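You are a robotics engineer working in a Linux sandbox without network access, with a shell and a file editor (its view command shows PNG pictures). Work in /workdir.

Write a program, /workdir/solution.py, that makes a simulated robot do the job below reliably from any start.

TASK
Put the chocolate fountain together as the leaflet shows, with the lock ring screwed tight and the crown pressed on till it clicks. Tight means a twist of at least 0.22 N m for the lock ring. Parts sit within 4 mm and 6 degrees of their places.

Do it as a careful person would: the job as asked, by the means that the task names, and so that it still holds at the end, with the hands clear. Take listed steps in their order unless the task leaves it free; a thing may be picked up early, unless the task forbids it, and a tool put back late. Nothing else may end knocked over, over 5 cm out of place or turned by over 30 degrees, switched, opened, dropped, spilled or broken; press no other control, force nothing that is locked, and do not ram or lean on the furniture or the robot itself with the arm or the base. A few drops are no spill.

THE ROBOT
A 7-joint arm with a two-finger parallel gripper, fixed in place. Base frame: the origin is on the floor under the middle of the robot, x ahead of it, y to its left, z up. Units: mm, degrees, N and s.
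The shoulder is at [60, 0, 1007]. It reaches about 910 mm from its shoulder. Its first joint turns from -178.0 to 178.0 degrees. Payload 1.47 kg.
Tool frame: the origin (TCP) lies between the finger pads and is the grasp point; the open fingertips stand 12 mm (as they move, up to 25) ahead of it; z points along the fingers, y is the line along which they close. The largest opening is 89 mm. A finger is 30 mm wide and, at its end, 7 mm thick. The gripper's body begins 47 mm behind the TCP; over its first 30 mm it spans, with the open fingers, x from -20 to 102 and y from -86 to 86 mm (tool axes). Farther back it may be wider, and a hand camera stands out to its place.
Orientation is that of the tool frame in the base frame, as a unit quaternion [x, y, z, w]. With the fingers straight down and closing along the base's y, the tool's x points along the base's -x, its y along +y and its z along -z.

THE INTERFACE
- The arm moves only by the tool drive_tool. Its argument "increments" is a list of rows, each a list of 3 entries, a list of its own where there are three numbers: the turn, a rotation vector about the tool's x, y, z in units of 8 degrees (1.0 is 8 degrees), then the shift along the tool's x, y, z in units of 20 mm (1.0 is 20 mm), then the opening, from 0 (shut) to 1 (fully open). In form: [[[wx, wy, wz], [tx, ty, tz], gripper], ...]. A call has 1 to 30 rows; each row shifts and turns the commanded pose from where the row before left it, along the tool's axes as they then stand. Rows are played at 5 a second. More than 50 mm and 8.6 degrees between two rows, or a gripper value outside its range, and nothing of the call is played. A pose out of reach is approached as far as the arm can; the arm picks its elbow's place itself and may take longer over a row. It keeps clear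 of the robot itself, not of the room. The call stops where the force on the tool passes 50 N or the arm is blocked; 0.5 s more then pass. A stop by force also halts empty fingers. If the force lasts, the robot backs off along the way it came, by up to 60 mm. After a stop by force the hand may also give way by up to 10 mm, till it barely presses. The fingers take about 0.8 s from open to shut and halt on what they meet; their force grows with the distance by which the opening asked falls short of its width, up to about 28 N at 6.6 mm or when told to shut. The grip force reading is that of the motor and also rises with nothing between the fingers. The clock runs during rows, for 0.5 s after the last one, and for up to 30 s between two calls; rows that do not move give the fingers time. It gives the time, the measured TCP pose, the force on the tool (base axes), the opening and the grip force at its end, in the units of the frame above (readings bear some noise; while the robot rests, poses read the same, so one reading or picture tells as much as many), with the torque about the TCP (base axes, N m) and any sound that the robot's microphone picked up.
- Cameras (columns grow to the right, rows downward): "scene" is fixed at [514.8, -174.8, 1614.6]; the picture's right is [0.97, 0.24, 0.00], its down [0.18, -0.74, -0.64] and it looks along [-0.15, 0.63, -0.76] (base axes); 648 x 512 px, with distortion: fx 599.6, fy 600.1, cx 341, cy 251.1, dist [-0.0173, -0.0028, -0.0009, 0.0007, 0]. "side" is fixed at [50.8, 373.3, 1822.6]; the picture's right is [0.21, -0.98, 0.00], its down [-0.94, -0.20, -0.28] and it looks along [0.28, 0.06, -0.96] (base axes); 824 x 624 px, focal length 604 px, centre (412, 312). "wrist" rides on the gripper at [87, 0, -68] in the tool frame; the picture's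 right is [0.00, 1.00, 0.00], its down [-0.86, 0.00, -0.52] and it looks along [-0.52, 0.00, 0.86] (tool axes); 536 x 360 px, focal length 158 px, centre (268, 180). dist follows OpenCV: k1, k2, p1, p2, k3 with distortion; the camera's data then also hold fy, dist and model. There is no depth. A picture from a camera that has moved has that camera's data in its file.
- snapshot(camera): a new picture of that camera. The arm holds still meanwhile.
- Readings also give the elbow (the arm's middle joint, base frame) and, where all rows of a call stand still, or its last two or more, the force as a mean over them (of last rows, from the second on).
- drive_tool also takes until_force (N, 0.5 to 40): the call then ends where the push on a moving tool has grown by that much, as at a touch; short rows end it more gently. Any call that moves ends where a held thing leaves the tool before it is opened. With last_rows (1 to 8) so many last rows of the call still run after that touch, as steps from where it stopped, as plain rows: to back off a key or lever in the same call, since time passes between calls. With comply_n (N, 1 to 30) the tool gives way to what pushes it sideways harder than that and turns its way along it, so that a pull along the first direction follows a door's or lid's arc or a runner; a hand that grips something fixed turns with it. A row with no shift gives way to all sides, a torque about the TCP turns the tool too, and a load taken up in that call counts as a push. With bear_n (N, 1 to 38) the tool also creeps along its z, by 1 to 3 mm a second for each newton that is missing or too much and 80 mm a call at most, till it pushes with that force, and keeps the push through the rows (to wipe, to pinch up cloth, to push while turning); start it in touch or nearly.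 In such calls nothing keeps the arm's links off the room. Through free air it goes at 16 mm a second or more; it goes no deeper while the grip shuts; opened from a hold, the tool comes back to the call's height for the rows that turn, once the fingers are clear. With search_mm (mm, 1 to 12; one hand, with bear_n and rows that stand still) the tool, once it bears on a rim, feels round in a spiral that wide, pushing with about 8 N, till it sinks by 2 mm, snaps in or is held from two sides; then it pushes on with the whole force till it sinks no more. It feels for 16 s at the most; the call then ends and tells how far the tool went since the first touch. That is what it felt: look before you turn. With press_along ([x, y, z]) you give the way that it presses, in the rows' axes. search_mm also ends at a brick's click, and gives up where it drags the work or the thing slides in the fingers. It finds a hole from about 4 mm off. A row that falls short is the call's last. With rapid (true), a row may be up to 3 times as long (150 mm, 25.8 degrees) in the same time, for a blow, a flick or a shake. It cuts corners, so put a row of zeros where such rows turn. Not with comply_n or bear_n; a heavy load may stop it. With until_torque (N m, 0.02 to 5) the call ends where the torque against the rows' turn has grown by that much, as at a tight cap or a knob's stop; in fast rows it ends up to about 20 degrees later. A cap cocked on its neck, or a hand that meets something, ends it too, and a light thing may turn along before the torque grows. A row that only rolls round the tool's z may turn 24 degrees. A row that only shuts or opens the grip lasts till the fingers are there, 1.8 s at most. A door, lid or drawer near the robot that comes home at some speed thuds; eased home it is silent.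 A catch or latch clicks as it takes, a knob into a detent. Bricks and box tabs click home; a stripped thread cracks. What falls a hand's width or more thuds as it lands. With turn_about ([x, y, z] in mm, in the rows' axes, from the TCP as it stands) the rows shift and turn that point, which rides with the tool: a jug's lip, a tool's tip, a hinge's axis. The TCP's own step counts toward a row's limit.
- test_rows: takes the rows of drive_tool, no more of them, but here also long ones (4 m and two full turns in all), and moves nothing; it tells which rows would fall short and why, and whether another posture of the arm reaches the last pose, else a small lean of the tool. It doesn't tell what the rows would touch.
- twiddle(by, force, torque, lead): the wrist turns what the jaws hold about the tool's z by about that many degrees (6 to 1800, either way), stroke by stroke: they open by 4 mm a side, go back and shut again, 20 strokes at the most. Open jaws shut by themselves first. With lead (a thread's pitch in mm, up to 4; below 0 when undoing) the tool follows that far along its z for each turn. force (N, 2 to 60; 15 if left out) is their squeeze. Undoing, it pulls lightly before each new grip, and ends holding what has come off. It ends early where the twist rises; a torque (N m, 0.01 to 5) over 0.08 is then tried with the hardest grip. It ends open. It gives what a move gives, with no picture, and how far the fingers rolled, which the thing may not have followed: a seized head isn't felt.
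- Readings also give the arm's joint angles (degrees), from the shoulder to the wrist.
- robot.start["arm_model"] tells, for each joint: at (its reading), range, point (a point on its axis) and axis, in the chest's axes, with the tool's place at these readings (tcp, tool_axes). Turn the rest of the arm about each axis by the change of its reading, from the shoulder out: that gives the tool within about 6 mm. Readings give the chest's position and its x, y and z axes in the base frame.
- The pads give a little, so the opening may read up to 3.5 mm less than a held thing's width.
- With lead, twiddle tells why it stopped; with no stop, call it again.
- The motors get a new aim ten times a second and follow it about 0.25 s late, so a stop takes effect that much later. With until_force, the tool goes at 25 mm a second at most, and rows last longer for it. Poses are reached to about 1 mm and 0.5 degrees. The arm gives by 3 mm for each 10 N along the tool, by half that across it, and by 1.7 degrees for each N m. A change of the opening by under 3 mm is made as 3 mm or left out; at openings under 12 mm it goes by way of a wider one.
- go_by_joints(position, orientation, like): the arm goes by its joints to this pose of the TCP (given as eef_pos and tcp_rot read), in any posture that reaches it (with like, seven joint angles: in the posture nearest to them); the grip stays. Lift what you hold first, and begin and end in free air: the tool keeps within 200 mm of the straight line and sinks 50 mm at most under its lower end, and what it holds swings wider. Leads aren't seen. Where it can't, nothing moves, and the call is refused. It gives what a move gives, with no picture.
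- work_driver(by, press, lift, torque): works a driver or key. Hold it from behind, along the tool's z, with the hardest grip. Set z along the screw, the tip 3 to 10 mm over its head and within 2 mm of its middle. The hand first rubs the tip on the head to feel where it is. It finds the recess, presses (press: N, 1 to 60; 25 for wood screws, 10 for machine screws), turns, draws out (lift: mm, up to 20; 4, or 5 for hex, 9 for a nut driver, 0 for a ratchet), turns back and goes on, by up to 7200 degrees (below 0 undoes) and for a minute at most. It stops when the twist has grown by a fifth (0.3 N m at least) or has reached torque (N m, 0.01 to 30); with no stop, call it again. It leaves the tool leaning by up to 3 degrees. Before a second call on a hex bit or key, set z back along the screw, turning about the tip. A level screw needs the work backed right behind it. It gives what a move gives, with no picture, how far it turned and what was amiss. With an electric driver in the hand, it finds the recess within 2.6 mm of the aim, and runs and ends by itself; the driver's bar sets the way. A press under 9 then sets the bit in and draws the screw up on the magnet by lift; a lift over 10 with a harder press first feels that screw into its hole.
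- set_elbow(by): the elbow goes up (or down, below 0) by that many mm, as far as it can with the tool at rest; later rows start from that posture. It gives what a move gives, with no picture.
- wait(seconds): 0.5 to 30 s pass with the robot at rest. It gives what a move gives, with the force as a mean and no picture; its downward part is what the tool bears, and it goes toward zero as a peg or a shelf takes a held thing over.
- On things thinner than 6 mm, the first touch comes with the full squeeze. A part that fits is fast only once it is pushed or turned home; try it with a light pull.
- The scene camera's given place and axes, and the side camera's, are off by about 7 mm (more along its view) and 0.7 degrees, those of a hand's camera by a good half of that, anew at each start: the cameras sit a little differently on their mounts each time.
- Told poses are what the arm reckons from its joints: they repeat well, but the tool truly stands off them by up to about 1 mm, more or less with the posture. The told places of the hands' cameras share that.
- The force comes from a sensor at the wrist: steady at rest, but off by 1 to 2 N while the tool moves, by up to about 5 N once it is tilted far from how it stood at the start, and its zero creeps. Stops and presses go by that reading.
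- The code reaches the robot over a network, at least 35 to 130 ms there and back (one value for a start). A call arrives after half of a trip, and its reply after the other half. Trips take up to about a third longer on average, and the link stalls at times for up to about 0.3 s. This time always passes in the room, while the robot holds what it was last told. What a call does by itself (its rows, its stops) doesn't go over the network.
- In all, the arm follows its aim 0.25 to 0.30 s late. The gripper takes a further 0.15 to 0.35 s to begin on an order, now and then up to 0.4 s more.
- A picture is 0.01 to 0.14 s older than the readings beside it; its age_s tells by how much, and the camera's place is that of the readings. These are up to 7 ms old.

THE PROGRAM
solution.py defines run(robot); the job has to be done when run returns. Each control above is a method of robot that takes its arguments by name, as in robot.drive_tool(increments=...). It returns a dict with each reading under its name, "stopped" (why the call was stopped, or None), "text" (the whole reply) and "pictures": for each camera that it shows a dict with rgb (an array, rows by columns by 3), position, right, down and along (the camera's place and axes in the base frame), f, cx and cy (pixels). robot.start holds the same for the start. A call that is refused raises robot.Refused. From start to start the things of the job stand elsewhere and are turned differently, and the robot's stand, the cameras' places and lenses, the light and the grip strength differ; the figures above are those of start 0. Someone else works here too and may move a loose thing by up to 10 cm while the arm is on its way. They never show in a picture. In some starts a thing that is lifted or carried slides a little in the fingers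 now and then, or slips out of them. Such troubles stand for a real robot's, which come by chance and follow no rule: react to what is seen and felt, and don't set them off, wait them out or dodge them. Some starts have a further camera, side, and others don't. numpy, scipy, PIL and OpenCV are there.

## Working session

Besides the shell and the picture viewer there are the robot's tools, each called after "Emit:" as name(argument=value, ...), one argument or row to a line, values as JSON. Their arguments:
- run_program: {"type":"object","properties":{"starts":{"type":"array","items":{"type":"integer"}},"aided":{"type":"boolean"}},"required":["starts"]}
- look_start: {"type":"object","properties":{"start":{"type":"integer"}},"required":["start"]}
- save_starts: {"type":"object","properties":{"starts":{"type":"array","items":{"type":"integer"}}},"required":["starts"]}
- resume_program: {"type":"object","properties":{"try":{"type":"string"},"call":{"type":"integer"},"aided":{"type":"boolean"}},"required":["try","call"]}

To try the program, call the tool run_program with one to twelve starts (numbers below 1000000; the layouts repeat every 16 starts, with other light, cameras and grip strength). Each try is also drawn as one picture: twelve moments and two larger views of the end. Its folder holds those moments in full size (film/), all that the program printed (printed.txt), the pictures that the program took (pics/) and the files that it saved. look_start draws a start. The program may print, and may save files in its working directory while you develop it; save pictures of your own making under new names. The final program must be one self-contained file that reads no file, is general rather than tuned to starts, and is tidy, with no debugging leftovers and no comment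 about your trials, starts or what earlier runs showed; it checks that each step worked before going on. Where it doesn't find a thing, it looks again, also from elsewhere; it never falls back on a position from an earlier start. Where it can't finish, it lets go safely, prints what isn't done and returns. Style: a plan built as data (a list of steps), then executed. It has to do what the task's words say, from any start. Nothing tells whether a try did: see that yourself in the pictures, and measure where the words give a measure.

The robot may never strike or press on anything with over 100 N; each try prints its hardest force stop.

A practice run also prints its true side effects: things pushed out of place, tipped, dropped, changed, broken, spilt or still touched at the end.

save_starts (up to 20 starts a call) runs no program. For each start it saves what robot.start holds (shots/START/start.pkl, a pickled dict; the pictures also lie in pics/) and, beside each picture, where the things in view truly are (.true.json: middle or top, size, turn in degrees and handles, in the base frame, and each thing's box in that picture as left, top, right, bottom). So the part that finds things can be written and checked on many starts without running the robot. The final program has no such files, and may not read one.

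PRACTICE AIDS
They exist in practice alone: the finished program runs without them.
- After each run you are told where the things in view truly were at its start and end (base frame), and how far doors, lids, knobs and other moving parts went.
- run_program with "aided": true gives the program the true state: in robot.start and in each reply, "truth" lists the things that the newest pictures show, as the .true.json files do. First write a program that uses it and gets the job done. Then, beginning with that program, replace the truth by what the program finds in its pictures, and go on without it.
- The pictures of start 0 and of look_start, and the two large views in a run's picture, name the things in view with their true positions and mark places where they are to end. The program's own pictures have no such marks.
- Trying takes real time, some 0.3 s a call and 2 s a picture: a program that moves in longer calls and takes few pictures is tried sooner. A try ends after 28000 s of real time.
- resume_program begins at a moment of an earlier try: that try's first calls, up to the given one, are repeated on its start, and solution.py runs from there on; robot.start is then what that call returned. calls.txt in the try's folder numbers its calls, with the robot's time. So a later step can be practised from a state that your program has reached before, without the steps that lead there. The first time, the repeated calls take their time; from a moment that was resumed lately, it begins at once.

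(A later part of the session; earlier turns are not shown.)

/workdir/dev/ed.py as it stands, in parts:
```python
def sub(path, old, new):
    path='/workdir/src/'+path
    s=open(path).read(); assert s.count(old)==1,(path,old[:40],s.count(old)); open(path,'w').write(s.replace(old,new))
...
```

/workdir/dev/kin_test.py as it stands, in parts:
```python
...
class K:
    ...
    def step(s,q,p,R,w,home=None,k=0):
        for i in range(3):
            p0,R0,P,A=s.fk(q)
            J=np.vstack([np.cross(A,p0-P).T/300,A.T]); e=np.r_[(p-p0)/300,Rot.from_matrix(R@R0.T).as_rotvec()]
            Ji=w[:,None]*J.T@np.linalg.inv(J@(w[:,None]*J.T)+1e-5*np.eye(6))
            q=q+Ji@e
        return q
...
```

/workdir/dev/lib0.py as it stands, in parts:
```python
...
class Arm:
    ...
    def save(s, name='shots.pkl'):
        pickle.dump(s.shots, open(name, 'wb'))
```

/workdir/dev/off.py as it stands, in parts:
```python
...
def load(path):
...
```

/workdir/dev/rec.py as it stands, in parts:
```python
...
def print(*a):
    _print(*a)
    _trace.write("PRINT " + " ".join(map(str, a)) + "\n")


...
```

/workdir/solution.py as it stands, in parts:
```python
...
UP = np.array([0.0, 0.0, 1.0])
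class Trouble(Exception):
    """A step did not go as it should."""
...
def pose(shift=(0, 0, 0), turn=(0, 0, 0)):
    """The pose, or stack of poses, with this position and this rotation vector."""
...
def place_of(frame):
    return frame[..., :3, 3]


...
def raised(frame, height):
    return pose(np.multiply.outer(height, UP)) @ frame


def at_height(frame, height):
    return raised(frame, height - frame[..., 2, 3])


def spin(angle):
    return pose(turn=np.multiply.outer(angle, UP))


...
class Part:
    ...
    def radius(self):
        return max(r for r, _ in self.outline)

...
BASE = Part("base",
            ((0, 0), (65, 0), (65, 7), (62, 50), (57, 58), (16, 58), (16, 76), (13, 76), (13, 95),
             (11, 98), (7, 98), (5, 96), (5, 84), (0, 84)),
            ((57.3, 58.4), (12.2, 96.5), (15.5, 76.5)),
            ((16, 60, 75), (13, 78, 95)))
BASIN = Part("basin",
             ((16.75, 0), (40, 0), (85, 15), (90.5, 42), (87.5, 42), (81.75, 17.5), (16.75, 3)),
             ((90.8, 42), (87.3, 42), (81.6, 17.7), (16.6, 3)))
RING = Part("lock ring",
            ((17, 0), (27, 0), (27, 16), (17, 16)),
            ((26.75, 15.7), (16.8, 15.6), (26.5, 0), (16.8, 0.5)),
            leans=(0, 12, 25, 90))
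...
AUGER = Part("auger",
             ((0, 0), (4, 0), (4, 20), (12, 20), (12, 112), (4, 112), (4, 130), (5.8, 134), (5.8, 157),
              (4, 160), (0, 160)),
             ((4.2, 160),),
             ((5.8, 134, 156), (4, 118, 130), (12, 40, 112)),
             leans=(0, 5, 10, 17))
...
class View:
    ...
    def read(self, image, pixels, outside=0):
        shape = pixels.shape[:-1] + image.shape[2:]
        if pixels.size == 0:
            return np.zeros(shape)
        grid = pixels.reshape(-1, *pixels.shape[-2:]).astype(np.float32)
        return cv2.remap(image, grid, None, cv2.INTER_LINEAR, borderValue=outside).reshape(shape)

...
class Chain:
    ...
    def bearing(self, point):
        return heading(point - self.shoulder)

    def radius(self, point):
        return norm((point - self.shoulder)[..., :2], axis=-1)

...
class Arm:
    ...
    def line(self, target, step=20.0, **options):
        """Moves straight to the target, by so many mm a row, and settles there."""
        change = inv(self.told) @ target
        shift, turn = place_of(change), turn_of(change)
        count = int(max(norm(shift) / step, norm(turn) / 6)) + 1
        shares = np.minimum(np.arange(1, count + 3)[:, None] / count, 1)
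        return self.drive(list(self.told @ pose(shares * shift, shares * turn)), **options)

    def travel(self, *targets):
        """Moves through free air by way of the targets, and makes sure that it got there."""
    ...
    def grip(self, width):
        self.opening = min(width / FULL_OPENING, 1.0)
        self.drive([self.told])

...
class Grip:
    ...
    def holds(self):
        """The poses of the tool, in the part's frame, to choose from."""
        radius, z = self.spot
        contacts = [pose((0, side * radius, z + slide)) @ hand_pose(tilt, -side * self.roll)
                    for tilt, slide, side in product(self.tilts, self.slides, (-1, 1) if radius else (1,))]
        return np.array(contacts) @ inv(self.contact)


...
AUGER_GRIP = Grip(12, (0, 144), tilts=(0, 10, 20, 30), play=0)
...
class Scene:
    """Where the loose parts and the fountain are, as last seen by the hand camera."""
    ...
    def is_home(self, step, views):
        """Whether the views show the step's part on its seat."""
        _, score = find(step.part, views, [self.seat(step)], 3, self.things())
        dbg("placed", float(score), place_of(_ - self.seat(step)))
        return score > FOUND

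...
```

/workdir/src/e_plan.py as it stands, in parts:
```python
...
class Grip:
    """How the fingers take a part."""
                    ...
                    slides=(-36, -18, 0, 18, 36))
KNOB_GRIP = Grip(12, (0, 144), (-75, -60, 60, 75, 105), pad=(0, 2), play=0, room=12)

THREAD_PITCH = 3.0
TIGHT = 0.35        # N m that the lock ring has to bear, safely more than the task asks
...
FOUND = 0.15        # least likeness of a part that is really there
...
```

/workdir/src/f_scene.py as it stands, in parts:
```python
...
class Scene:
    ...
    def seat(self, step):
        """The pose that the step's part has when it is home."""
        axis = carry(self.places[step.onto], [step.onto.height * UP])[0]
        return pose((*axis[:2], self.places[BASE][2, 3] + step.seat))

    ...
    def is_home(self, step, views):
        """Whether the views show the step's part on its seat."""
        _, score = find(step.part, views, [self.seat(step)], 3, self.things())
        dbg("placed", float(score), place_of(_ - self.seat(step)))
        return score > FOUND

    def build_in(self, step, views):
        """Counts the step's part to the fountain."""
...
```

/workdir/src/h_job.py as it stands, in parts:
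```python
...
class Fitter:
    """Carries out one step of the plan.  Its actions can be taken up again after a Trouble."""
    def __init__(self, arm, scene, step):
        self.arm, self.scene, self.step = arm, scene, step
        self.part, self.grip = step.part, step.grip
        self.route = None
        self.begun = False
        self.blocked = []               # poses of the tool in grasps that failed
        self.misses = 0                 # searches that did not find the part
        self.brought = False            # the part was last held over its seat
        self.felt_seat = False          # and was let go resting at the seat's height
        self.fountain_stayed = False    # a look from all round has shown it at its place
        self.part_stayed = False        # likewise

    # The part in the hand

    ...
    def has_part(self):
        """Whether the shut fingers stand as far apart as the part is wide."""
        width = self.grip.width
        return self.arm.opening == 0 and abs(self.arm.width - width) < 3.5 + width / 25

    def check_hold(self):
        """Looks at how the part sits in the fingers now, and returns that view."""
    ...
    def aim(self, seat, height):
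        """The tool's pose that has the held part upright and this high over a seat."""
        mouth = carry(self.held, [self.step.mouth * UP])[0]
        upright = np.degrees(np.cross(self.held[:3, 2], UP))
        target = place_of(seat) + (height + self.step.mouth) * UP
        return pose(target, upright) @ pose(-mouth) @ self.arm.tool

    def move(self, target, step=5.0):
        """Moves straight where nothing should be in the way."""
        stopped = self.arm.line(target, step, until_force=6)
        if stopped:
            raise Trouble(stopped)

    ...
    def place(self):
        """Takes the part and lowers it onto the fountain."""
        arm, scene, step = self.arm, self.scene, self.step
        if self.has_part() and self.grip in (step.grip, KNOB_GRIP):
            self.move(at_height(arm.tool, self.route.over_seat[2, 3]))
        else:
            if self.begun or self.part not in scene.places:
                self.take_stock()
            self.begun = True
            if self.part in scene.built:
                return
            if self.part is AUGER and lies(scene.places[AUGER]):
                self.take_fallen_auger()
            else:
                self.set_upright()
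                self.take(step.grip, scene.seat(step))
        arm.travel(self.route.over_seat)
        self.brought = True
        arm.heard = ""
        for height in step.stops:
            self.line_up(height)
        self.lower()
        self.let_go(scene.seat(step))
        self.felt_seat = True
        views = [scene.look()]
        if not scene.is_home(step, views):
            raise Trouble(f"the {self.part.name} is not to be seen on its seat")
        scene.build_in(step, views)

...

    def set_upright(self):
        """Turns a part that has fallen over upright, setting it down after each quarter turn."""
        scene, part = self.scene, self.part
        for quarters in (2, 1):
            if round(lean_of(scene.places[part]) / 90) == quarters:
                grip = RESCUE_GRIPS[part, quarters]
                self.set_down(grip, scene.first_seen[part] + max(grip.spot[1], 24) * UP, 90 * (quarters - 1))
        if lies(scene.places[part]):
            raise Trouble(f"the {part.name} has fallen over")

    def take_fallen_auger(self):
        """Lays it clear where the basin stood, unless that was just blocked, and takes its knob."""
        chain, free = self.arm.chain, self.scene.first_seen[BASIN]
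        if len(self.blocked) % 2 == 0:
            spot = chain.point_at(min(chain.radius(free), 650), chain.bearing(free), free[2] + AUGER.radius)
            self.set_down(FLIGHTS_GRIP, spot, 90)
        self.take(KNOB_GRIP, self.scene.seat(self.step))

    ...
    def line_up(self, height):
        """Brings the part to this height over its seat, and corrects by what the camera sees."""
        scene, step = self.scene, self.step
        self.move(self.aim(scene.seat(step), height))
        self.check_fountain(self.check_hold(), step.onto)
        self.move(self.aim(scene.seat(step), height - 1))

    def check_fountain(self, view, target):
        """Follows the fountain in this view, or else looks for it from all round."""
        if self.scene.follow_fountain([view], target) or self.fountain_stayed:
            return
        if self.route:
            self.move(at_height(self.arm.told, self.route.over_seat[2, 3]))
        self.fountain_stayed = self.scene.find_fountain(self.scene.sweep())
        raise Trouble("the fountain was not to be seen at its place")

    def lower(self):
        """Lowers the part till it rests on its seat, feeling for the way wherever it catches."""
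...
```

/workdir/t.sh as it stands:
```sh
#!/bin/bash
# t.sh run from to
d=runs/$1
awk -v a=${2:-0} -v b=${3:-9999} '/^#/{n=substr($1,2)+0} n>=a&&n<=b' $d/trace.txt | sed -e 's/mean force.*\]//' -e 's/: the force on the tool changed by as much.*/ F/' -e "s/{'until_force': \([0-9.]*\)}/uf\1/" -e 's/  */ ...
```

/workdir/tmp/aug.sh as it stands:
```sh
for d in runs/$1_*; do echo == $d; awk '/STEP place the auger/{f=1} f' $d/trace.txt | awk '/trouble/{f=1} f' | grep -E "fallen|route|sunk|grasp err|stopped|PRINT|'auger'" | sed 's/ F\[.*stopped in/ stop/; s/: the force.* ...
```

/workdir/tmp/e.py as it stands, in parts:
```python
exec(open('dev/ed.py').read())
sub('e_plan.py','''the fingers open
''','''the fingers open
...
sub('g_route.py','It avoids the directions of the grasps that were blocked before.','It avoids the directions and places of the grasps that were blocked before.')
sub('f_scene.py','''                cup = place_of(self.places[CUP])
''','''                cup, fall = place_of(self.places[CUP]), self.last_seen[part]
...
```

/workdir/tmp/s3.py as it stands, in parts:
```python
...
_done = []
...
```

```bash
cd /workdir && python3 -c "
from PIL import Image
ims=[Image.open(p).convert('RGB') for p in ['runs/035_start1004/pics/246_wrist.png','runs/035_start1004/pics/250_wrist.png']]
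w,h=ims[0].size
o=Image.new('RGB',(w*2,h*4))
for i,m in enumerate(ims): o.paste(m.resize((w*2,h*2),Image.LANCZOS),(0,i*h*2))
o.save('tmp/v.png')
"; grep -h "placed" runs/0[23]*/trace.txt | wc -l; for d in runs/0[23]*; do [ -f $d/trace.txt ] && awk '/STEP/{s=$0} /placed/{print s, $3}' $d/trace.txt; done | sed 's/.*STEP place the //' | awk '{v=$NF; $NF=""; k=$0; n[k]++; a[k]=a[k]" "v} END{for(k in n){print k, n[k]; system("echo " a[k] " | tr \" \" \"\\n\" | sort -n | head -14 | tr \"\\n\" \" \"; echo")}}'
```

```text
507
medium tier  44
0.0 0.0 0.0 0.0 0.0 0.0 0.0 0.05 0.18 0.18 0.24 0.25 0.25 0.26 
crown  43
0.0 0.0 0.0 0.0 0.03 0.04 0.05 0.19 0.22 0.23 0.23 0.25 0.27 0.27 
small tier  41
0.0 0.0 0.0 0.0 0.0 0.18 0.21 0.21 0.22 0.22 0.23 0.24 0.24 0.25 
tower  99
0.0 0.0 0.0 0.0 0.0 0.0 0.0 0.0 0.0 0.0 0.0 0.0 0.0 0.0 
lock ring  73
0.0 0.0 0.0 0.01 0.02 0.02 0.03 0.03 0.03 0.04 0.06 0.08 0.08 0.11 
basin  60
0.51 0.51 0.52 0.52 0.53 0.53 0.53 0.53 0.53 0.54 0.55 0.55 0.56 0.56 
large tier  38
0.06 0.44 0.45 0.46 0.46 0.47 0.47 0.48 0.48 0.48 0.49 0.49 0.51 0.51 
auger  109
0.0 0.0 0.0 0.0 0.0 0.0 0.0 0.0 0.0 0.0 0.0 0.0 0.0 0.0 Traceback (most recent call last):
  File "<string>", line 3, in <module>
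    ims=[Image.open(p).convert('RGB') for p in ['runs/035_start1004/pics/246_wrist.png','runs/035_start1004/pics/250_wrist.png']]
         ~~~~~~~~~~^^^
    fp = builtins.open(filename, "rb")
FileNotFoundError: [Errno 2] No such file or directory: 'runs/035_start1004/pics/250_wrist.png'
```

View /workdir/tmp/v.png

```text
The path /workdir/tmp/v.png does not exist. Please provide a valid path.
```

```bash
cd /workdir && ls runs/035_start1004/pics | grep png | tail -12 | tr '\n' ' '; cat dev/rec.py; for d in runs/035_start1003 runs/035_start40013 runs/035_start40017; do ls $d/pics | grep png | tr '\n' ' ' | sed 's/_wrist.png//g'; echo; done
```

```text
276_wrist.png 278_wrist.png 280_wrist.png 283_wrist.png 288_wrist.png 294_wrist.png 300_wrist.png 306_wrist.png 313_wrist.png 319_wrist.png 325_wrist.png 333_wrist.png 

# ------------------------------------------------------------ development recorder
import pickle as _pickle, traceback as _tb
_run = run
LOG = []


class _Recorder:
    def __init__(self, robot):
        self._robot, self.start, self.Refused = robot, robot.start, robot.Refused
        self.n = 0; self.seen = {}
        LOG.append(("start", {}, robot.start))

    def __getattr__(self, name):
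        def call(**kw):
            reply = getattr(self._robot, name)(**kw)
            self.n += 1
            LOG.append((name, kw, reply))
            if "eef_pos" in reply:
                known = ("t", "eef_pos", "tcp_rot", "ft_force", "wrist_torque", "width", "grasp_force", "joint angles", "elbow", "chest position", "chest axes", "joints allow", "mean force")
                extra = [l for l in reply["text"].split("\n") if not l.startswith(tuple(k + ":" for k in known) + ("joints allow",))]
                opts = {k: v for k, v in kw.items() if k not in ("increments", "position", "orientation", "like", "press_along")}
                _trace.write("#%d %s n%d %s t%.1f p%s F%s T%s w%s g%s %s\n" % (self.n, name[:5], len(kw.get("increments", [])), opts or "", reply["t"], reply["eef_pos"], reply["ft_force"], reply["wrist_torque"], reply["width"], reply["grasp_force"], " | ".join(extra)))
            else:
                new = {t["name"]: (t["centre"][:2], t["foot_top_z"][0], t["yaw"], t["tilt"]) for t in reply.get("truth", []) if "foot_top_z" in t and "yaw" in t}
                ch = {k.replace("fountain", "").replace("chocolate", "").strip(): v for k, v in new.items() if k in self.seen and self.seen[k] != v}
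                self.seen.update(new)
                _trace.write("#%d %s %s %s\n" % (self.n, name[:4], reply["text"][:200].replace("taken", ""), ch or ""))
            return reply
        return call


def dbg(*a):
    _trace.write("   > " + " ".join(str(np.round(x, 2)) if isinstance(x, (np.ndarray, float)) else str(x) for x in a) + "\n")


_print = print


def print(*a):
    _print(*a)
    _trace.write("PRINT " + " ".join(map(str, a)) + "\n")


def run(robot):
    global _trace
    _trace = open("trace.txt", "w")
    np.set_printoptions(suppress=True, linewidth=200)
    try:
        _run(_Recorder(robot))
    except Exception:
        print(_tb.format_exc())
    finally:
        _trace.close()
        _pickle.dump(LOG, open("log.pkl", "wb"))
000_scene.png 000_side.png 000 005 008 012 015 018 022 025 029 032 037 040 050 053 057 060 063 067 070 074 077 082 085 087 091 096 099 103 106 111 114 116 119 124 128 131 134 138 198 200 203 206 210 214 217 220 224 227 229 232 245 248 251 254 257 260 264 267 270 275 277 279 283 297 300 303 306 309 312 315 318 322 326 329 331 334 338 342 345 349 352 355 358 361 364 367 371 374 379 382 389 392 395 398 401 405 408 411 414 
000_scene.png 000_side.png 000 005 008 012 015 019 022 026 030 035 038 040 044 049 052 057 060 065 068 070 074 079 082 086 089 092 142 145 147 150 155 158 161 165 169 171 173 177 190 193 196 199 202 205 209 212 215 220 222 224 228 242 245 248 252 255 258 261 264 267 272 274 276 279 284 288 291 294 297 300 303 306 310 313 317 320 325 328 
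000_scene.png 000_side.png 000 005 008 012 015 018 022 025 029 032 037 040 042 046 051 054 058 061 067 070 072 076 081 084 088 091 095 149 151 153 156 161 164 167 171 175 177 179 183 196 199 202 205 208 211 214 218 221 227 229 232 235 249 252 255 259 262 265 268 271 274 278 281 283 286 290 294 298 301 304 307 310 313 316 319 324 327 331 334 
```

```bash
cd /workdir && cat > tmp/b9.py <<'E'
import pickle, numpy as np, sys
from PIL import Image
ims=[]
for run in ['035_start1004','035_start1003','035_start40013','035_start40017']:
    L=pickle.load(open(f'runs/{run}/log.pkl','rb'))
    w=None; picks=[]
    last=None
    for i,(n,kw,r) in enumerate(L):
        if 'width' in r: last=r
        if n=='snapshot' and 10<last['width']<13.5 and i>200: picks.append(i)
    print(run,picks)
    for i in picks[:2]:
        ims.append(Image.fromarray(L[i][2]['pictures']['wrist']['rgb']))
w,h=ims[0].size
o=Image.new('RGB',(max(m.size[0] for m in ims)*2,max(m.size[1] for m in ims)*4))
W,H=o.size[0]//2,o.size[1]//4
for k,m in enumerate(ims): o.paste(m,(k%2*W,k//2*H))
o.save('tmp/v.png')
E
python3 tmp/b9.py
```

```text
035_start1004 [246, 250, 256, 262, 268, 274, 280, 286, 293]
035_start1003 [295, 299, 303, 306, 309, 312, 315, 318, 321, 324, 327, 331, 334, 338]
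035_start40013 [244, 248, 252, 255, 258, 261, 264, 267, 270, 273, 276, 280, 283, 287]
035_start40017 [250, 254, 258, 261, 264, 267, 270, 273, 276, 279, 282, 286, 289, 293]
```

View /workdir/tmp/v.png

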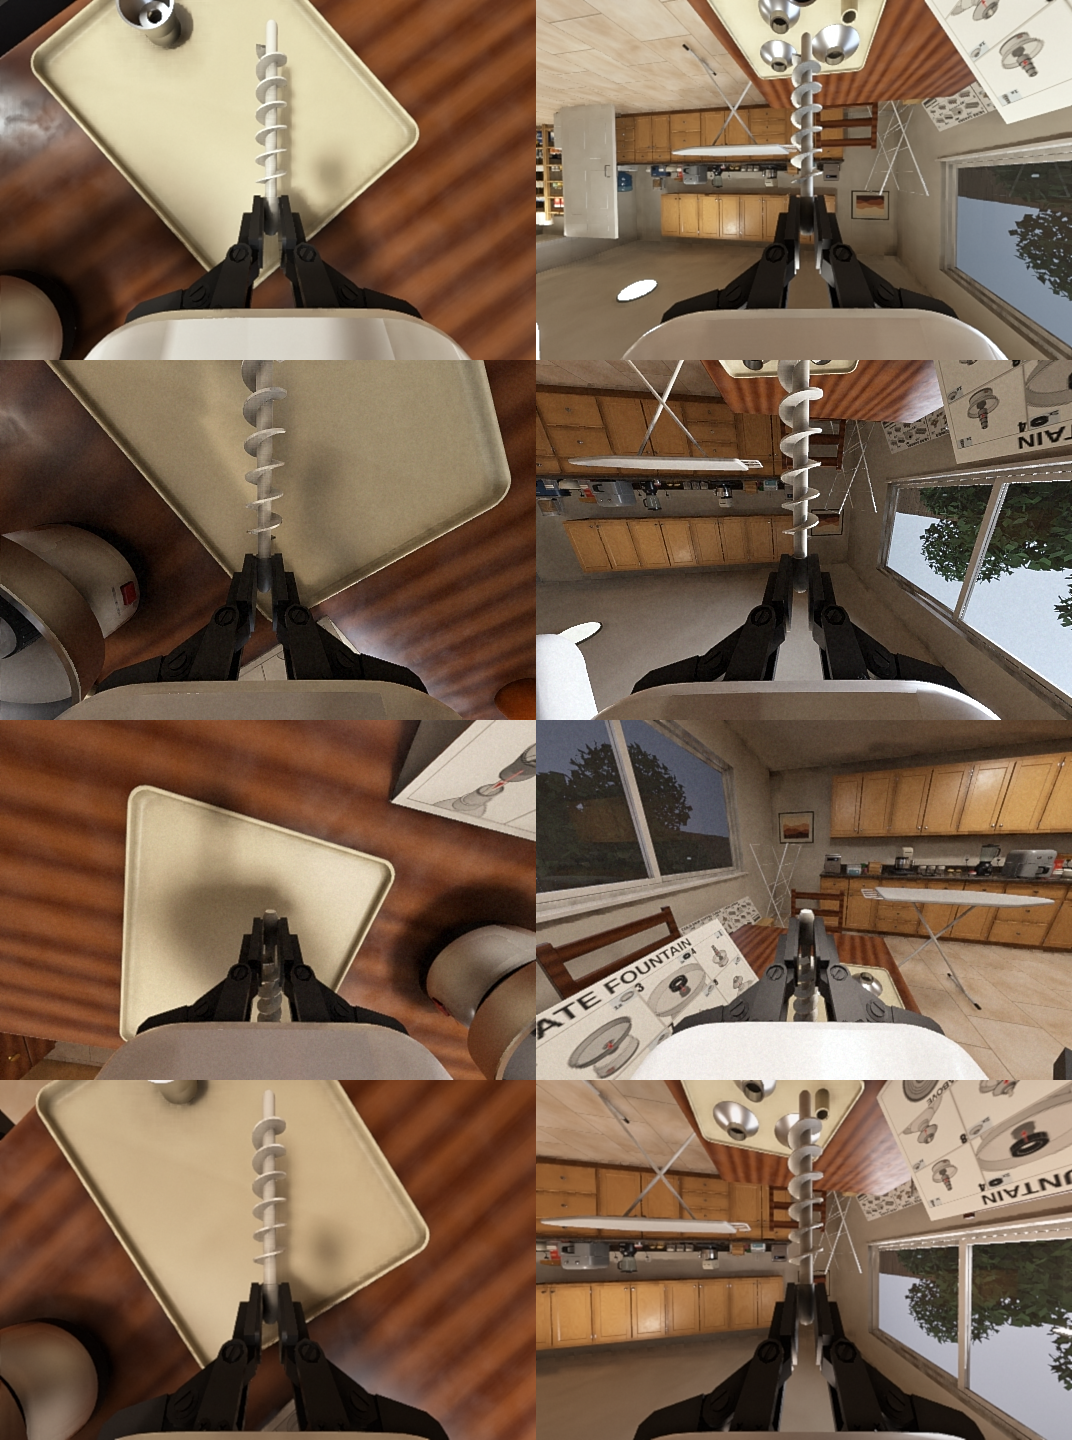

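```bash
cd /workdir && for d in runs/0[123]*; do [ -f $d/trace.txt ] && awk -v d=$d '/STEP/{s=$0} /placed/{if(prev ~ /landmark/ && $3>0.09) print s, $3, d} {prev=$0}' $d/trace.txt; done | sed 's/.*STEP place the //' | sort | head -60; echo; for d in runs/0[23]*; do [ -f $d/trace.txt ] && awk '/STEP/{s=$0} /placed/{if(prev !~ /landmark/) print s, $3} {prev=$0}' $d/trace.txt; done | sed 's/.*STEP place the //' | awk '{v=$NF; $NF=""; k=$0; n[k]++; a[k]=a[k]" "v} END{for(k in n){print k, n[k]; system("echo " a[k] " | tr \" \" \"\\n\" | sort -n | head -10 | tr \"\\n\" \" \"; echo")}}'
```

```text
auger 0.11 runs/029_start2002
auger 0.12 runs/026_start2002
auger 0.21 runs/022_start12
auger 0.3 runs/026_start2001
large tier 0.11 runs/018_start8
lock ring 0.11 runs/024_start5
lock ring 0.18 runs/034_start1000
lock ring 0.43 runs/020_start8

medium tier  36
0.18 0.18 0.24 0.25 0.25 0.26 0.26 0.27 0.27 0.28 
crown  36
0.19 0.22 0.23 0.23 0.25 0.27 0.27 0.28 0.29 0.29 
small tier  36
0.18 0.21 0.21 0.22 0.22 0.23 0.24 0.24 0.25 0.25 
tower  53
0.27 0.28 0.29 0.3 0.3 0.3 0.3 0.31 0.31 0.31 
lock ring  57
0.38 0.38 0.39 0.4 0.4 0.41 0.42 0.42 0.43 0.43 
basin  60
0.51 0.51 0.52 0.52 0.53 0.53 0.53 0.53 0.53 0.54 
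large tier  37
0.44 0.45 0.46 0.46 0.47 0.47 0.48 0.48 0.48 0.49 
auger  44
0.0 0.01 0.01 0.09 0.11 0.14 0.21 0.24 0.26 0.28 
```

```bash
cd /workdir; for d in runs/0[23]*; do [ -f $d/trace.txt ] && awk -v d=$d '/STEP/{s=$0} /placed/{if(prev !~ /landmark/ && s ~ /auger/ && $3<0.3) print $3, d, substr(prev,1,90)} {prev=$0}' $d/trace.txt; done | sort -n; grep -n "brought" src/*.py
```

```text
0.0 runs/035_start1003 #341 snap  {'auger': ([332.0, 354.0], 837.0, 0.0, 0)}
0.01 runs/026_start2002 #166 snap  
0.01 runs/027_start2002 #190 snap  {'tower': ([456.0, 81.0], 833.0, -133.0, 0), 'auger': ([456.0, 81.0], 837.0, -6
0.09 runs/029_start2002 #307 snap  {'auger': ([457.0, 81.0], 837.0, -69.0, 0)}
0.11 runs/022_start12 #193 snap  
0.14 runs/026_start2001 #155 snap  
0.21 runs/023_start12 #284 snap  {'auger': ([492.0, -66.0], 837.0, -70.0, 0)}
0.24 runs/025_start1004 #157 snap  
0.26 runs/021_start8 #267 snap  {'auger': ([397.0, 345.0], 837.0, -27.0, 0)}
0.28 runs/020_start8 #562 snap  {'tower': ([397.0, 344.0], 833.0, -87.0, 0), 'auger': ([397.0, 344.0], 837.0, 7
0.28 runs/026_start2006 #155 snap  
0.29 runs/029_start2006 #227 snap  {'auger': ([463.0, 359.0], 837.0, -37.0, 0)}
src/h_job.py:13:        self.brought = False            # the part was last held over its seat
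src/h_job.py:87:        self.brought = True
src/h_job.py:111:        seems_home = self.felt_seat or self.brought and scene.is_home(self.step, views)
src/h_job.py:120:            self.brought = self.felt_seat = False
```

```bash
cd /workdir && cat > tmp/e1.py <<'E'
exec(open('dev/ed.py').read())
sub('h_job.py', "self.brought = False            # the part was last held over its seat", "self.brought = False            # the part was last on its way to its seat")
sub('h_job.py', """        arm.travel(self.route.over_seat)
        self.brought = True
""", """        self.brought = True
        arm.travel(self.route.over_seat)
""")
sub('h_job.py', """        self.part_stayed = False        # likewise
""", """        self.part_stayed = False        # likewise
        self.droops = iter(DROOPS)
""")
sub('h_job.py', """        scene, step = self.scene, self.step
        self.move(self.aim(scene.seat(step), height))
        self.check_fountain(self.check_hold(), step.onto)
        self.move(self.aim(scene.seat(step), height - 1))
""", """        scene, step = self.scene, self.step
        stopped = self.arm.line(self.aim(scene.seat(step), height), step=5, until_force=6)
        if stopped:
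            if self.grip is KNOB_GRIP:
                self.guess_droop()
            raise Trouble(stopped)
        self.check_fountain(self.check_hold(), step.onto)
        self.move(self.aim(scene.seat(step), height - 1))

    def guess_droop(self):
        \"\"\"Held from the side, the auger can swivel unseen between the pads: takes the next guess.\"\"\"
        hold, pivot = self.scene.in_hand[AUGER], self.grip.contact
        turn = next(self.droops, 0) * np.cross(UP, hold[:3, 2])
        self.scene.in_hand[AUGER] = pivot @ pose(turn=turn) @ inv(pivot) @ hold
""")
sub('e_plan.py', """KNOB_GRIP = Grip(12, (0, 144), (-75, -60, 60, 75, 105), pad=(0, 2), play=0, room=12)
""", """KNOB_GRIP = Grip(12, (0, 144), (-75, -60, 60, 75, 105), pad=(0, 2), play=0, room=12)
DROOPS = (6, 6, -18)  # changes of its guessed slant in that grip, one for each miss of the tower's mouth
""")
sub('f_scene.py', '''"""Whether the views show the step's part on its seat."""''', '''"""Whether the views show the step's part on its seat.  The bare thread looks a bit like the ring."""''')
sub('f_scene.py', """        return score > FOUND

    def build_in""", """        return score > (1.8 if step.part is RING else 1) * FOUND

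    def build_in""")
E
python3 tmp/e1.py; cat tmp/s3.py; cat src/[a-z]_*.py tmp/s3.py dev/rec.py > solution.py; python3 -m py_compile solution.py && echo ok
```

```text
PLAN = PLAN[:5]
_take = Fitter.take
_done = []


def _sab(self, grip, seat):
    _take(self, grip, seat)
    arm = self.arm
    if self.part is AUGER and grip is AUGER_GRIP and not _done:
        _done.append(1)
        rng = np.random.default_rng(int(abs(arm.tool[0, 3]) * 100))
        a = rng.uniform(0, 6.28)
        arm.line(pose((24 * np.cos(a), 24 * np.sin(a), 0)) @ at_height(arm.told, rng.uniform(1020, 1130)))
        arm.grip(grip.opening); arm.line(raised(arm.told, 20)); arm.grip(0)
        raise Trouble("sabotage")


Fitter.take = _sab
ok
```

Emit:
run_program(
  starts=[1000,1004,40015,40010],
  aided=true,
)

```text
start 1000: the program ran to its end; ended at 642 s after 375 calls; force stops 0; side effects: none; picture: runs/036_start1000/film.png
truly, at the start (base frame, mm): chocolate fountain base middle [398.0, 344.0, 804.0], turned -112.0 degrees; fountain basin middle [221.0, 611.0, 782.0], turned -142.0 degrees; fountain tower middle [98.0, 533.0, 828.0], turned -44.0 degrees; auger middle [635.0, 275.0, 841.0], turned -45.0 degrees; large fountain tier middle [700.0, 178.0, 777.0], turned -45.0 degrees; medium fountain tier middle [597.0, 61.0, 777.0], turned -45.0 degrees; small fountain tier middle [539.0, 173.0, 777.0], turned -45.0 degrees; lock ring middle [216.0, 419.0, 769.0], turned -44.0 degrees; fountain crown middle [157.0, 476.0, 774.0], turned -44.0 degrees; fountain tier tray middle [617.0, 152.0, 778.0], turned -45.0 degrees
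truly, at the end (base frame, mm): chocolate fountain base middle [397.0, 344.0, 804.0], turned -113.0 degrees; fountain basin middle [397.0, 344.0, 834.0], turned -122.0 degrees; fountain tower middle [397.0, 344.0, 900.0], turned -109.0 degrees; auger middle [668.0, 315.0, 795.0], turned -29.0 degrees; large fountain tier middle [700.0, 178.0, 777.0], turned -45.0 degrees; medium fountain tier middle [597.0, 61.0, 777.0], turned -45.0 degrees; small fountain tier middle [539.0, 173.0, 777.0], turned -45.0 degrees; lock ring middle [397.0, 344.0, 825.0], turned -25.0 degrees; fountain crown middle [157.0, 476.0, 774.0], turned -44.0 degrees; fountain tier tray middle [617.0, 152.0, 778.0], turned -45.0 degrees
lock ring tightened with 0.63 N m
trouble: sabotage
trouble: the auger is not to be seen
trouble: the auger is not to be seen
trouble: the auger is not to be seen
trouble: the auger is not to be seen
trouble: the auger is not to be seen
trouble: the auger is not to be seen
trouble: the auger is not to be seen
not done: place the auger

start 1004: the program ran to its end; ended at 483 s after 254 calls; force stops 0; side effects: none; picture: runs/036_start1004/film.png
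truly, at the start (base frame, mm): chocolate fountain base middle [493.0, -66.0, 804.0], turned 50.0 degrees; fountain basin middle [493.0, 276.0, 782.0], turned -86.0 degrees; fountain tower middle [324.0, 347.0, 828.0], turned -86.0 degrees; auger middle [554.0, -269.0, 841.0], turned -90.0 degrees; large fountain tier middle [532.0, -384.0, 777.0], turned -90.0 degrees; medium fountain tier middle [376.0, -394.0, 777.0], turned -90.0 degrees; small fountain tier middle [414.0, -274.0, 777.0], turned -90.0 degrees; lock ring middle [334.0, 183.0, 769.0], turned -86.0 degrees; fountain crown middle [329.0, 265.0, 774.0], turned -86.0 degrees; chocolate fountain leaflet middle [761.0, -53.0, 888.0], turned -90.0 degrees; fountain basin tray middle [438.0, 272.0, 763.0], turned -86.0 degrees; fountain tier tray middle [454.0, -344.0, 778.0], turned -90.0 degrees
truly, at the end (base frame, mm): chocolate fountain base middle [493.0, -66.0, 804.0], turned 49.0 degrees; fountain basin middle [493.0, -66.0, 834.0], turned -105.0 degrees; fountain tower middle [493.0, -66.0, 900.0], turned -152.0 degrees; auger middle [504.0, -98.0, 897.0], turned 167.0 degrees; large fountain tier middle [532.0, -384.0, 777.0], turned -90.0 degrees; medium fountain tier middle [376.0, -394.0, 777.0], turned -90.0 degrees; small fountain tier middle [414.0, -274.0, 777.0], turned -90.0 degrees; lock ring middle [493.0, -65.0, 825.0], turned -112.0 degrees; fountain crown middle [329.0, 265.0, 774.0], turned -86.0 degrees; fountain tier tray middle [454.0, -344.0, 778.0], turned -90.0 degrees
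lock ring tightened with 0.55 N m
trouble: sabotage
trouble: the hand met something beside the auger
the fountain is put together

start 40015: the program ran to its end; ended at 656 s after 379 calls; force stops 0; side effects: none; picture: runs/036_start40015/film.png
truly, at the start (base frame, mm): chocolate fountain base middle [374.0, 549.0, 804.0], turned -24.0 degrees; fountain basin middle [211.0, 707.0, 782.0], turned 139.0 degrees; fountain tower middle [18.0, 676.0, 828.0], turned -47.0 degrees; auger middle [592.0, 417.0, 841.0], turned -53.0 degrees; large fountain tier middle [644.0, 312.0, 777.0], turned -53.0 degrees; medium fountain tier middle [526.0, 210.0, 777.0], turned -53.0 degrees; small fountain tier middle [483.0, 328.0, 777.0], turned -53.0 degrees; lock ring middle [129.0, 555.0, 769.0], turned -47.0 degrees; fountain crown middle [74.0, 616.0, 774.0], turned -47.0 degrees; fountain tier tray middle [557.0, 297.0, 778.0], turned -53.0 degrees
truly, at the end (base frame, mm): chocolate fountain base middle [374.0, 549.0, 804.0], turned -24.0 degrees; fountain basin middle [374.0, 550.0, 834.0], turned 98.0 degrees; fountain tower middle [374.0, 550.0, 900.0], turned -80.0 degrees; auger middle [844.0, 375.0, 766.0], turned -29.0 degrees; large fountain tier middle [644.0, 312.0, 777.0], turned -53.0 degrees; medium fountain tier middle [526.0, 210.0, 777.0], turned -53.0 degrees; small fountain tier middle [483.0, 328.0, 777.0], turned -53.0 degrees; lock ring middle [374.0, 549.0, 825.0], turned -107.0 degrees; fountain crown middle [74.0, 616.0, 774.0], turned -47.0 degrees; fountain tier tray middle [557.0, 297.0, 778.0], turned -53.0 degrees
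lock ring tightened with 0.62 N m
trouble: sabotage
trouble: the auger is out of reach
trouble: the auger is out of reach
trouble: the auger is out of reach
trouble: the auger is out of reach
trouble: the auger is out of reach
trouble: the auger is out of reach
trouble: the auger is out of reach
not done: place the auger

start 40010: the program ran to its end; ended at 742 s after 436 calls; force stops 0; side effects: none; picture: runs/036_start40010/film.png
truly, at the start (base frame, mm): chocolate fountain base middle [323.0, 526.0, 804.0], turned -179.0 degrees; fountain basin middle [137.0, 768.0, 782.0], turned -145.0 degrees; fountain tower middle [9.0, 677.0, 828.0], turned -45.0 degrees; auger middle [593.0, 423.0, 841.0], turned -53.0 degrees; large fountain tier middle [644.0, 318.0, 777.0], turned -53.0 degrees; medium fountain tier middle [526.0, 216.0, 777.0], turned -53.0 degrees; small fountain tier middle [484.0, 335.0, 777.0], turned -53.0 degrees; lock ring middle [125.0, 561.0, 769.0], turned -45.0 degrees; fountain crown middle [67.0, 619.0, 774.0], turned -45.0 degrees; fountain basin tray middle [145.0, 696.0, 763.0], turned -45.0 degrees
truly, at the end (base frame, mm): chocolate fountain base middle [322.0, 526.0, 804.0], turned -180.0 degrees; fountain basin middle [322.0, 526.0, 834.0], turned -140.0 degrees; fountain tower middle [322.0, 526.0, 900.0], turned -76.0 degrees; auger middle [202.0, 709.0, 772.0], turned -106.0 degrees; large fountain tier middle [644.0, 318.0, 777.0], turned -53.0 degrees; medium fountain tier middle [526.0, 216.0, 777.0], turned -53.0 degrees; small fountain tier middle [484.0, 335.0, 777.0], turned -53.0 degrees; lock ring middle [322.0, 526.0, 825.0], turned -70.0 degrees; fountain crown middle [66.0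, 617.0, 774.0], turned -44.0 degrees; fountain tier tray middle [558.0, 303.0, 778.0], turned -53.0 degrees
lock ring tightened with 0.42 N m
trouble: sabotage
trouble: the fingers missed the auger
trouble: the auger is out of reach
trouble: the auger is out of reach
trouble: the auger is out of reach
trouble: the auger is out of reach
trouble: the auger is out of reach
trouble: the auger is out of reach
not done: place the auger
```

```bash
cd /workdir && W=200 ./t.sh 036_start1004 222 260
```

```text
#222 snap 
#223 test every row is in reach 
#224 drive n10 t412.0 p[418.0,376.3,1026.3] F[0.6,-0.2,-0.2] T[0.05,0.07,0.04] w88.8 g0.1 
#225 snap 
#226 test every row is in reach 
#227 drive n8 t414.5 p[459.1,207.3,1026.2] F[0.4,0.1,-0.2] T[0.02,0.04,0.02] w88.8 g0.1 
#228 snap 
 > landmark 0.45 [493.8 -66.07 813.38]
 > again large tier 0.5 0.75 [532.59 -383.92 760.67]
 > again medium tier 0.51 0.31 [376.46 -393.75 760.69]
 > again small tier 0.46 0.44 [414.46 -273.73 760.72]
 > again crown 0.41 0.21 [328.81 265.03 760.78]
 > again auger 0.14 0.49 [418.35 -104.84 765.94]
 > near auger 0.03 [547.6 -260.1 837.1] 16.0 upright 0.0
 > near auger 0.02 [544.3 -262.6 843.4] 15.3 upright 0.0
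 > near auger 0.0 [554.9 -268.9 852.8] 0.0 upright 0.0
 > fallen auger 0.23 [477.11 -162.12 772.9 ] [0.72 -0.69 0.07]
 > route auger 2 179.29 -60.0 59.12 [-64. -49. 73. 144. -19. 39. 91.]
#229 test every row is in reach 
#230 drive n19 t435.9 p[530.8,-213.2,1021.2] F[0.2,0.0,-0.4] T[0.04,0.03,0.0] w88.8 g0.0 
#231 drive n1 t437.5 p[530.9,-213.0,1021.3] F[0.4,0.2,-0.5] T[0.02,0.07,0.02] w23.8 g0.1 
#232 snap 
 > again auger 0.29 0.97 [419.31 -107.18 767.43]
#233 drive n14 uf6 t445.8 p[530.5,-212.5,844.2] F[0.3,-0.1,-0.5] T[0.06,0.06,0.01] w23.8 g0.1 
#234 snap 
 > again auger 0.5 1.72 [419.37 -106.95 767.43]
#235 drive n12 uf6 t449.0 p[530.1,-213.1,798.1] F[0.4,0.0,-0.4] T[0.05,0.07,0.01] w23.8 g0.0 
#236 snap 
 > again auger 0.34 1.56 [419.27 -107.03 767.43]
#237 drive n1 t450.4 p[531.3,-211.0,798.7] F[1.6,2.7,0.1] T[0.1,0.0,0.03] w11.6 g27.5 
 > grasp err [1.18 1.61 0.4 ] [0.19 -0.13 0.19] width 11.6
#238 drive n7 uf6 t453.2 p[530.6,-213.2,843.0] F[0.3,-0.1,-1.0] T[0.07,0.05,0.0] w11.6 g27.7 
#239 snap {'auger': ([476.0,-161.0],793.0,-138.0,86)}
#240 drive n8 t455.6 p[530.4,-213.2,1022.2] F[0.4,0.0,-0.9] T[0.05,0.07,0.01] w11.9 g28.0 
#241 drive n14 t459.0 p[486.9,-48.1,1141.8] F[0.6,-0.3,-0.6] T[0.04,0.04,-0.08] w11.9 g28.0 
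#242 drive n3 uf6 t460.3 p[486.7,-47.0,1146.2] F[0.6,-0.4,-0.7] T[0.03,0.05,-0.08] w11.9 g27.8 
#243 snap {'auger': ([509.0,-114.0],1019.0,151.0,43)}
 > fountain [494.1 -66.27 832.78] [-0.13 0.33 -0.03 0.31]
#244 drive n3 uf6 t461.7 p[486.6,-46.8,1144.9] F[0.7,-0.4,-0.6] T[0.03,0.05,-0.09] w11.9 g28.3 
#245 drive n8 uf6 t463.9 p[486.5,-47.1,1116.8] F[0.7,-0.4,-0.6] T[0.03,0.06,-0.09] w11.9 g27.6 
#246 snap {'auger': ([509.0,-114.0],989.0,151.0,43)}
 > fountain [494.29 -65.77 832.78] [-0.05 0.4 -0.05 0.35]
#247 drive n3 uf6 t465.3 p[487.5,-46.6,1115.4] F[0.7,-0.3,-0.5] T[0.04,0.05,-0.1] w11.9 g27.9 
#248 drive n30 uf5 t471.9 p[487.1,-46.6,1040.8] F[0.7,-0.3,-0.6] T[0.03,0.05,-0.09] w11.6 g28.0 
#249 drive n26 uf5 t477.1 p[487.0,-47.6,991.1] F[0.8,-0.7,0.8] T[-0.04,0.05,-0.14] w11.6 g28.4 stopped in row 23 F
#250 snap {'tower': ([493.0,-65.0],833.0,-151.0,1),'auger': ([510.0,-115.0],865.0,151.0,44)}
 > sunk -0.28
#251 drive n1 t478.5 p[487.0,-45.9,992.5] F[1.2,0.1,2.5] T[-0.05,0.06,-0.1] w23.1 g0.0 
#252 drive n6 t480.3 p[486.9,-46.4,1051.3] F[0.9,-0.3,-0.6] T[-0.03,0.05,-0.12] w23.8 g0.1 
#253 snap {'tower': ([493.0,-66.0],833.0,-152.0,0),'auger': ([504.0,-98.0],815.0,167.0,7)}
 > placed 0.23 [0.37 -0.12 0.02]
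 > fountain [493.72 -65.48 836.8 ] [0. 0.52 0.27 0.3 0.24]
#254 drive n11 t483.3 p[380.2,-315.4,1107.1] F[0.8,-0.2,-0.5] T[0.01,0.09,-0.08] w23.8 g0.0 
PRINT the fountain is put together
```

```bash
cd /workdir && bash tmp/aug.sh 036 14
```

```text
== runs/036_start1000
PRINT trouble: sabotage
TRUE ([668.0, 315.0], 745.0, -29.0, 62)}
   > fallen auger 0.1 [754.65 248.69 778.19] [ 0.68 -0.74  0.05]
PRINT trouble: the auger is not to be seen
   > fallen auger 0.06 [492.25  41.83 767.71] [-0.71  0.7  -0.02]
PRINT trouble: the auger is not to be seen
   > fallen auger 0.08 [529.1    3.57 766.14] [-0.71  0.7  -0.02]
PRINT trouble: the auger is not to be seen
   > fallen auger 0.1 [735.24 256.4  788.61] [ 0.7  -0.72  0.01]
PRINT trouble: the auger is not to be seen
   > fallen auger 0.06 [475.97  58.17 768.17] [ 0.7  -0.71 -0.01]
PRINT trouble: the auger is not to be seen
   > fallen auger 0.11 [512.01  22.06 768.75] [ 0.71 -0.7   0.02]
PRINT trouble: the auger is not to be seen
== runs/036_start1004
PRINT trouble: sabotage
TRUE ([476.0, -160.0], 748.0, -139.0, 85)}
   > fallen auger 0.21 [ 475.78 -160.48  772.17] [ 0.72 -0.69  0.08]
   > route auger 19 -180.0 -75.0 156.19 [-16.  40.  46. 105. -18.  53.  74.]
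#196 drive n27 {'until_force': 6} t383.2 p[497.7, -180.8, 876.9] stop row 10
PRINT trouble: the hand met something beside the auger
   > fallen auger 0.23 [ 477.11 -162.12  772.9 ] [ 0.72 -0.69  0.07]
   > route auger 2 179.29 -60.0 59.12 [-64. -49.  73. 144. -19.  39.  91.]
   > grasp err [1.18 1.61 0.4 ] [ 0.19 -0.13  0.19] width 11.6
TRUE ([476.0, -161.0], 793.0, -138.0, 86)}
TRUE ([509.0, -114.0], 1019.0, 151.0, 43)}
TRUE ([509.0, -114.0], 989.0, 151.0, 43)}
#249 drive n26 {'until_force': 5} t477.1 p[487.0, -47.6, 991.1] stop row 23
TRUE ([510.0, -115.0], 865.0, 151.0, 44)}
== runs/036_start40010
PRINT trouble: sabotage
TRUE ([506.0, 474.0], 748.0, 31.0, 80)}
   > fallen auger 0.49 [507.84 472.96 776.95] [ 0.56 -0.81  0.14]
   > route auger 24 178.9 -90.0 19.5 [76. 48.  7. 76. -6. 56. 84.]
   > grasp err [0.   0.44 0.21] [0.04 0.   0.01] width 22.8
TRUE ([506.0, 475.0], 792.0, 32.0, 80)}
#205 drive n21 {'until_force': 4} t392.8 p[160.1, 647.6, 819.5] stop row 16
TRUE ([137.0, 664.0], 758.0, 74.0, 90), 'crown': ([66.0, 617.0], 761.0, -44.0, 0)}
   > fallen auger 0.48 [138.4  664.37 772.96] [ 0.96 -0.28  0.  ]
   > route auger 0 0.51 90.0 83.74 [112.  49. -37.  76. -43.  91. -64.]
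TRUE ([202.0, 709.0], 756.0, -106.0, 90)}
PRINT trouble: the fingers missed the auger
   > fallen auger 0.47 [202.8  708.57 773.36] [ 0.96 -0.28  0.01]
   > route auger 4 178.88 -15.0 963.83 [ 120.   22.  -45.  143. -148.   79.  182.]
== runs/036_start40015
PRINT trouble: sabotage
TRUE ([844.0, 375.0], 752.0, -29.0, 90)}
   > fallen auger 0.5 [844.35 374.76 767.03] [-0.49 -0.87  0.  ]
   > route auger 19 179.63 -90.0 5573.24 [ 45.  60.  42.  69. -23.  65.  87.]
PRINT trouble: the auger is out of reach
   > route auger 19 179.63 -90.0 3036.21 [54. 54. 25. 70. -7. 62. 79.]
PRINT trouble: the auger is out of reach
   > fallen auger 0.5 [844.11 375.11 767.93] [-0.49 -0.87 -0.02]
   > route auger 19 179.8 -90.0 4495.61 [ 49.  57.  33.  70. -14.  63.  83.]
PRINT trouble: the auger is out of reach
   > fallen auger 0.48 [843.92 374.04 767.52] [-0.49 -0.87  0.  ]
   > route auger 18 -179.97 -75.0 5216.33 [ 55.  59.  31.  63. -13.  70.  69.]
PRINT trouble: the auger is out of reach
   > fallen auger 0.51 [843.97 374.31 766.9 ] [-0.49 -0.87  0.  ]
```

```bash
cd /workdir && cat > tmp/e2.py <<'E'
exec(open('dev/ed.py').read())
sub('h_job.py', """        if not scene.is_home(step, views):
            raise Trouble(f"the {self.part.name} is not to be seen on its seat")""", """        if self.grip is KNOB_GRIP or not scene.is_home(step, views):
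            raise Trouble(f"the {self.part.name} is not to be seen on its seat")""")
sub('h_job.py', """        seems_home = self.felt_seat or self.brought and scene.is_home(self.step, views)
""", """        seems_home = self.brought and self.seems_home(views)
""")
sub('h_job.py', """    def set_upright(self):
""", """    def seems_home(self, views):
        \"\"\"Whether the part is on its seat.  Little shows of the auger there, so its knob is felt for.\"\"\"
        if self.part is not AUGER:
            return self.felt_seat or self.scene.is_home(self.step, views)
        arm, seat = self.arm, self.scene.seat(self.step)
        self.grip = AUGER_GRIP
        at_knob = seat @ spin(arm.chain.bearing(place_of(seat))) @ self.grip.holds()[2]
        arm.line(at_height(arm.told, at_knob[2, 3] + 60))
        arm.travel(raised(at_knob, 60))
        self.move(at_knob)
        arm.grip(0)
        felt = self.has_part()
        arm.grip(self.grip.opening)
        arm.line(raised(at_knob, 60))
        return felt

    def set_upright(self):
""")
sub('h_job.py', """        \"\"\"Lays it clear where the basin stood, unless that was just blocked, and takes its knob.\"\"\"
        chain, free = self.arm.chain, self.scene.first_seen[BASIN]
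        if len(self.blocked) % 2 == 0:
""", """        \"\"\"Takes it by its knob; every other time, it is first laid clear where the basin stood.\"\"\"
        chain, free = self.arm.chain, self.scene.first_seen[BASIN]
        self.rescues += 1
        if self.rescues % 2:
""")
sub('h_job.py', """        self.brought = False            # the part was last on its way""", """        self.rescues = 0                # tries at picking up a fallen auger
        self.droops = iter(DROOPS)
        self.brought = False            # the part was last on its way""")
sub('h_job.py', """        self.part_stayed = False        # likewise
        self.droops = iter(DROOPS)
""", """        self.part_stayed = False        # likewise
""")
E
python3 tmp/e2.py
cat > tmp/s4.py <<'E'


_lower = Fitter.lower


def _sab2(self):
    if self.part is AUGER and self.grip is AUGER_GRIP and len(_done) < 2:
        _done.extend([1, 1])
        self.arm.grip(self.grip.opening); self.arm.line(raised(self.arm.told, 20)); self.arm.grip(0)
        raise Trouble("sabotage 2")
    _lower(self)


Fitter.lower = _sab2
_survey = Scene.survey


def _sv(self):
    _survey(self)
    if self.arm.chain.radius(self.first_seen[BASE]) > 590:
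        _done.append(1)


Scene.survey = _sv
E
cat src/[a-z]_*.py tmp/s3.py tmp/s4.py dev/rec.py > solution.py; python3 -m py_compile solution.py && sed -n 1,20p src/h_job.py
```

```text
# ---------------------------------------------------------------------------------- assembly

class Fitter:
    """Carries out one step of the plan.  Its actions can be taken up again after a Trouble."""

    def __init__(self, arm, scene, step):
        self.arm, self.scene, self.step = arm, scene, step
        self.part, self.grip = step.part, step.grip
        self.route = None
        self.begun = False
        self.blocked = []               # poses of the tool in grasps that failed
        self.misses = 0                 # searches that did not find the part
        self.rescues = 0                # tries at picking up a fallen auger
        self.droops = iter(DROOPS)
        self.brought = False            # the part was last on its way to its seat
        self.felt_seat = False          # and was let go resting at the seat's height
        self.fountain_stayed = False    # a look from all round has shown it at its place
        self.part_stayed = False        # likewise

    # The part in the hand
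```

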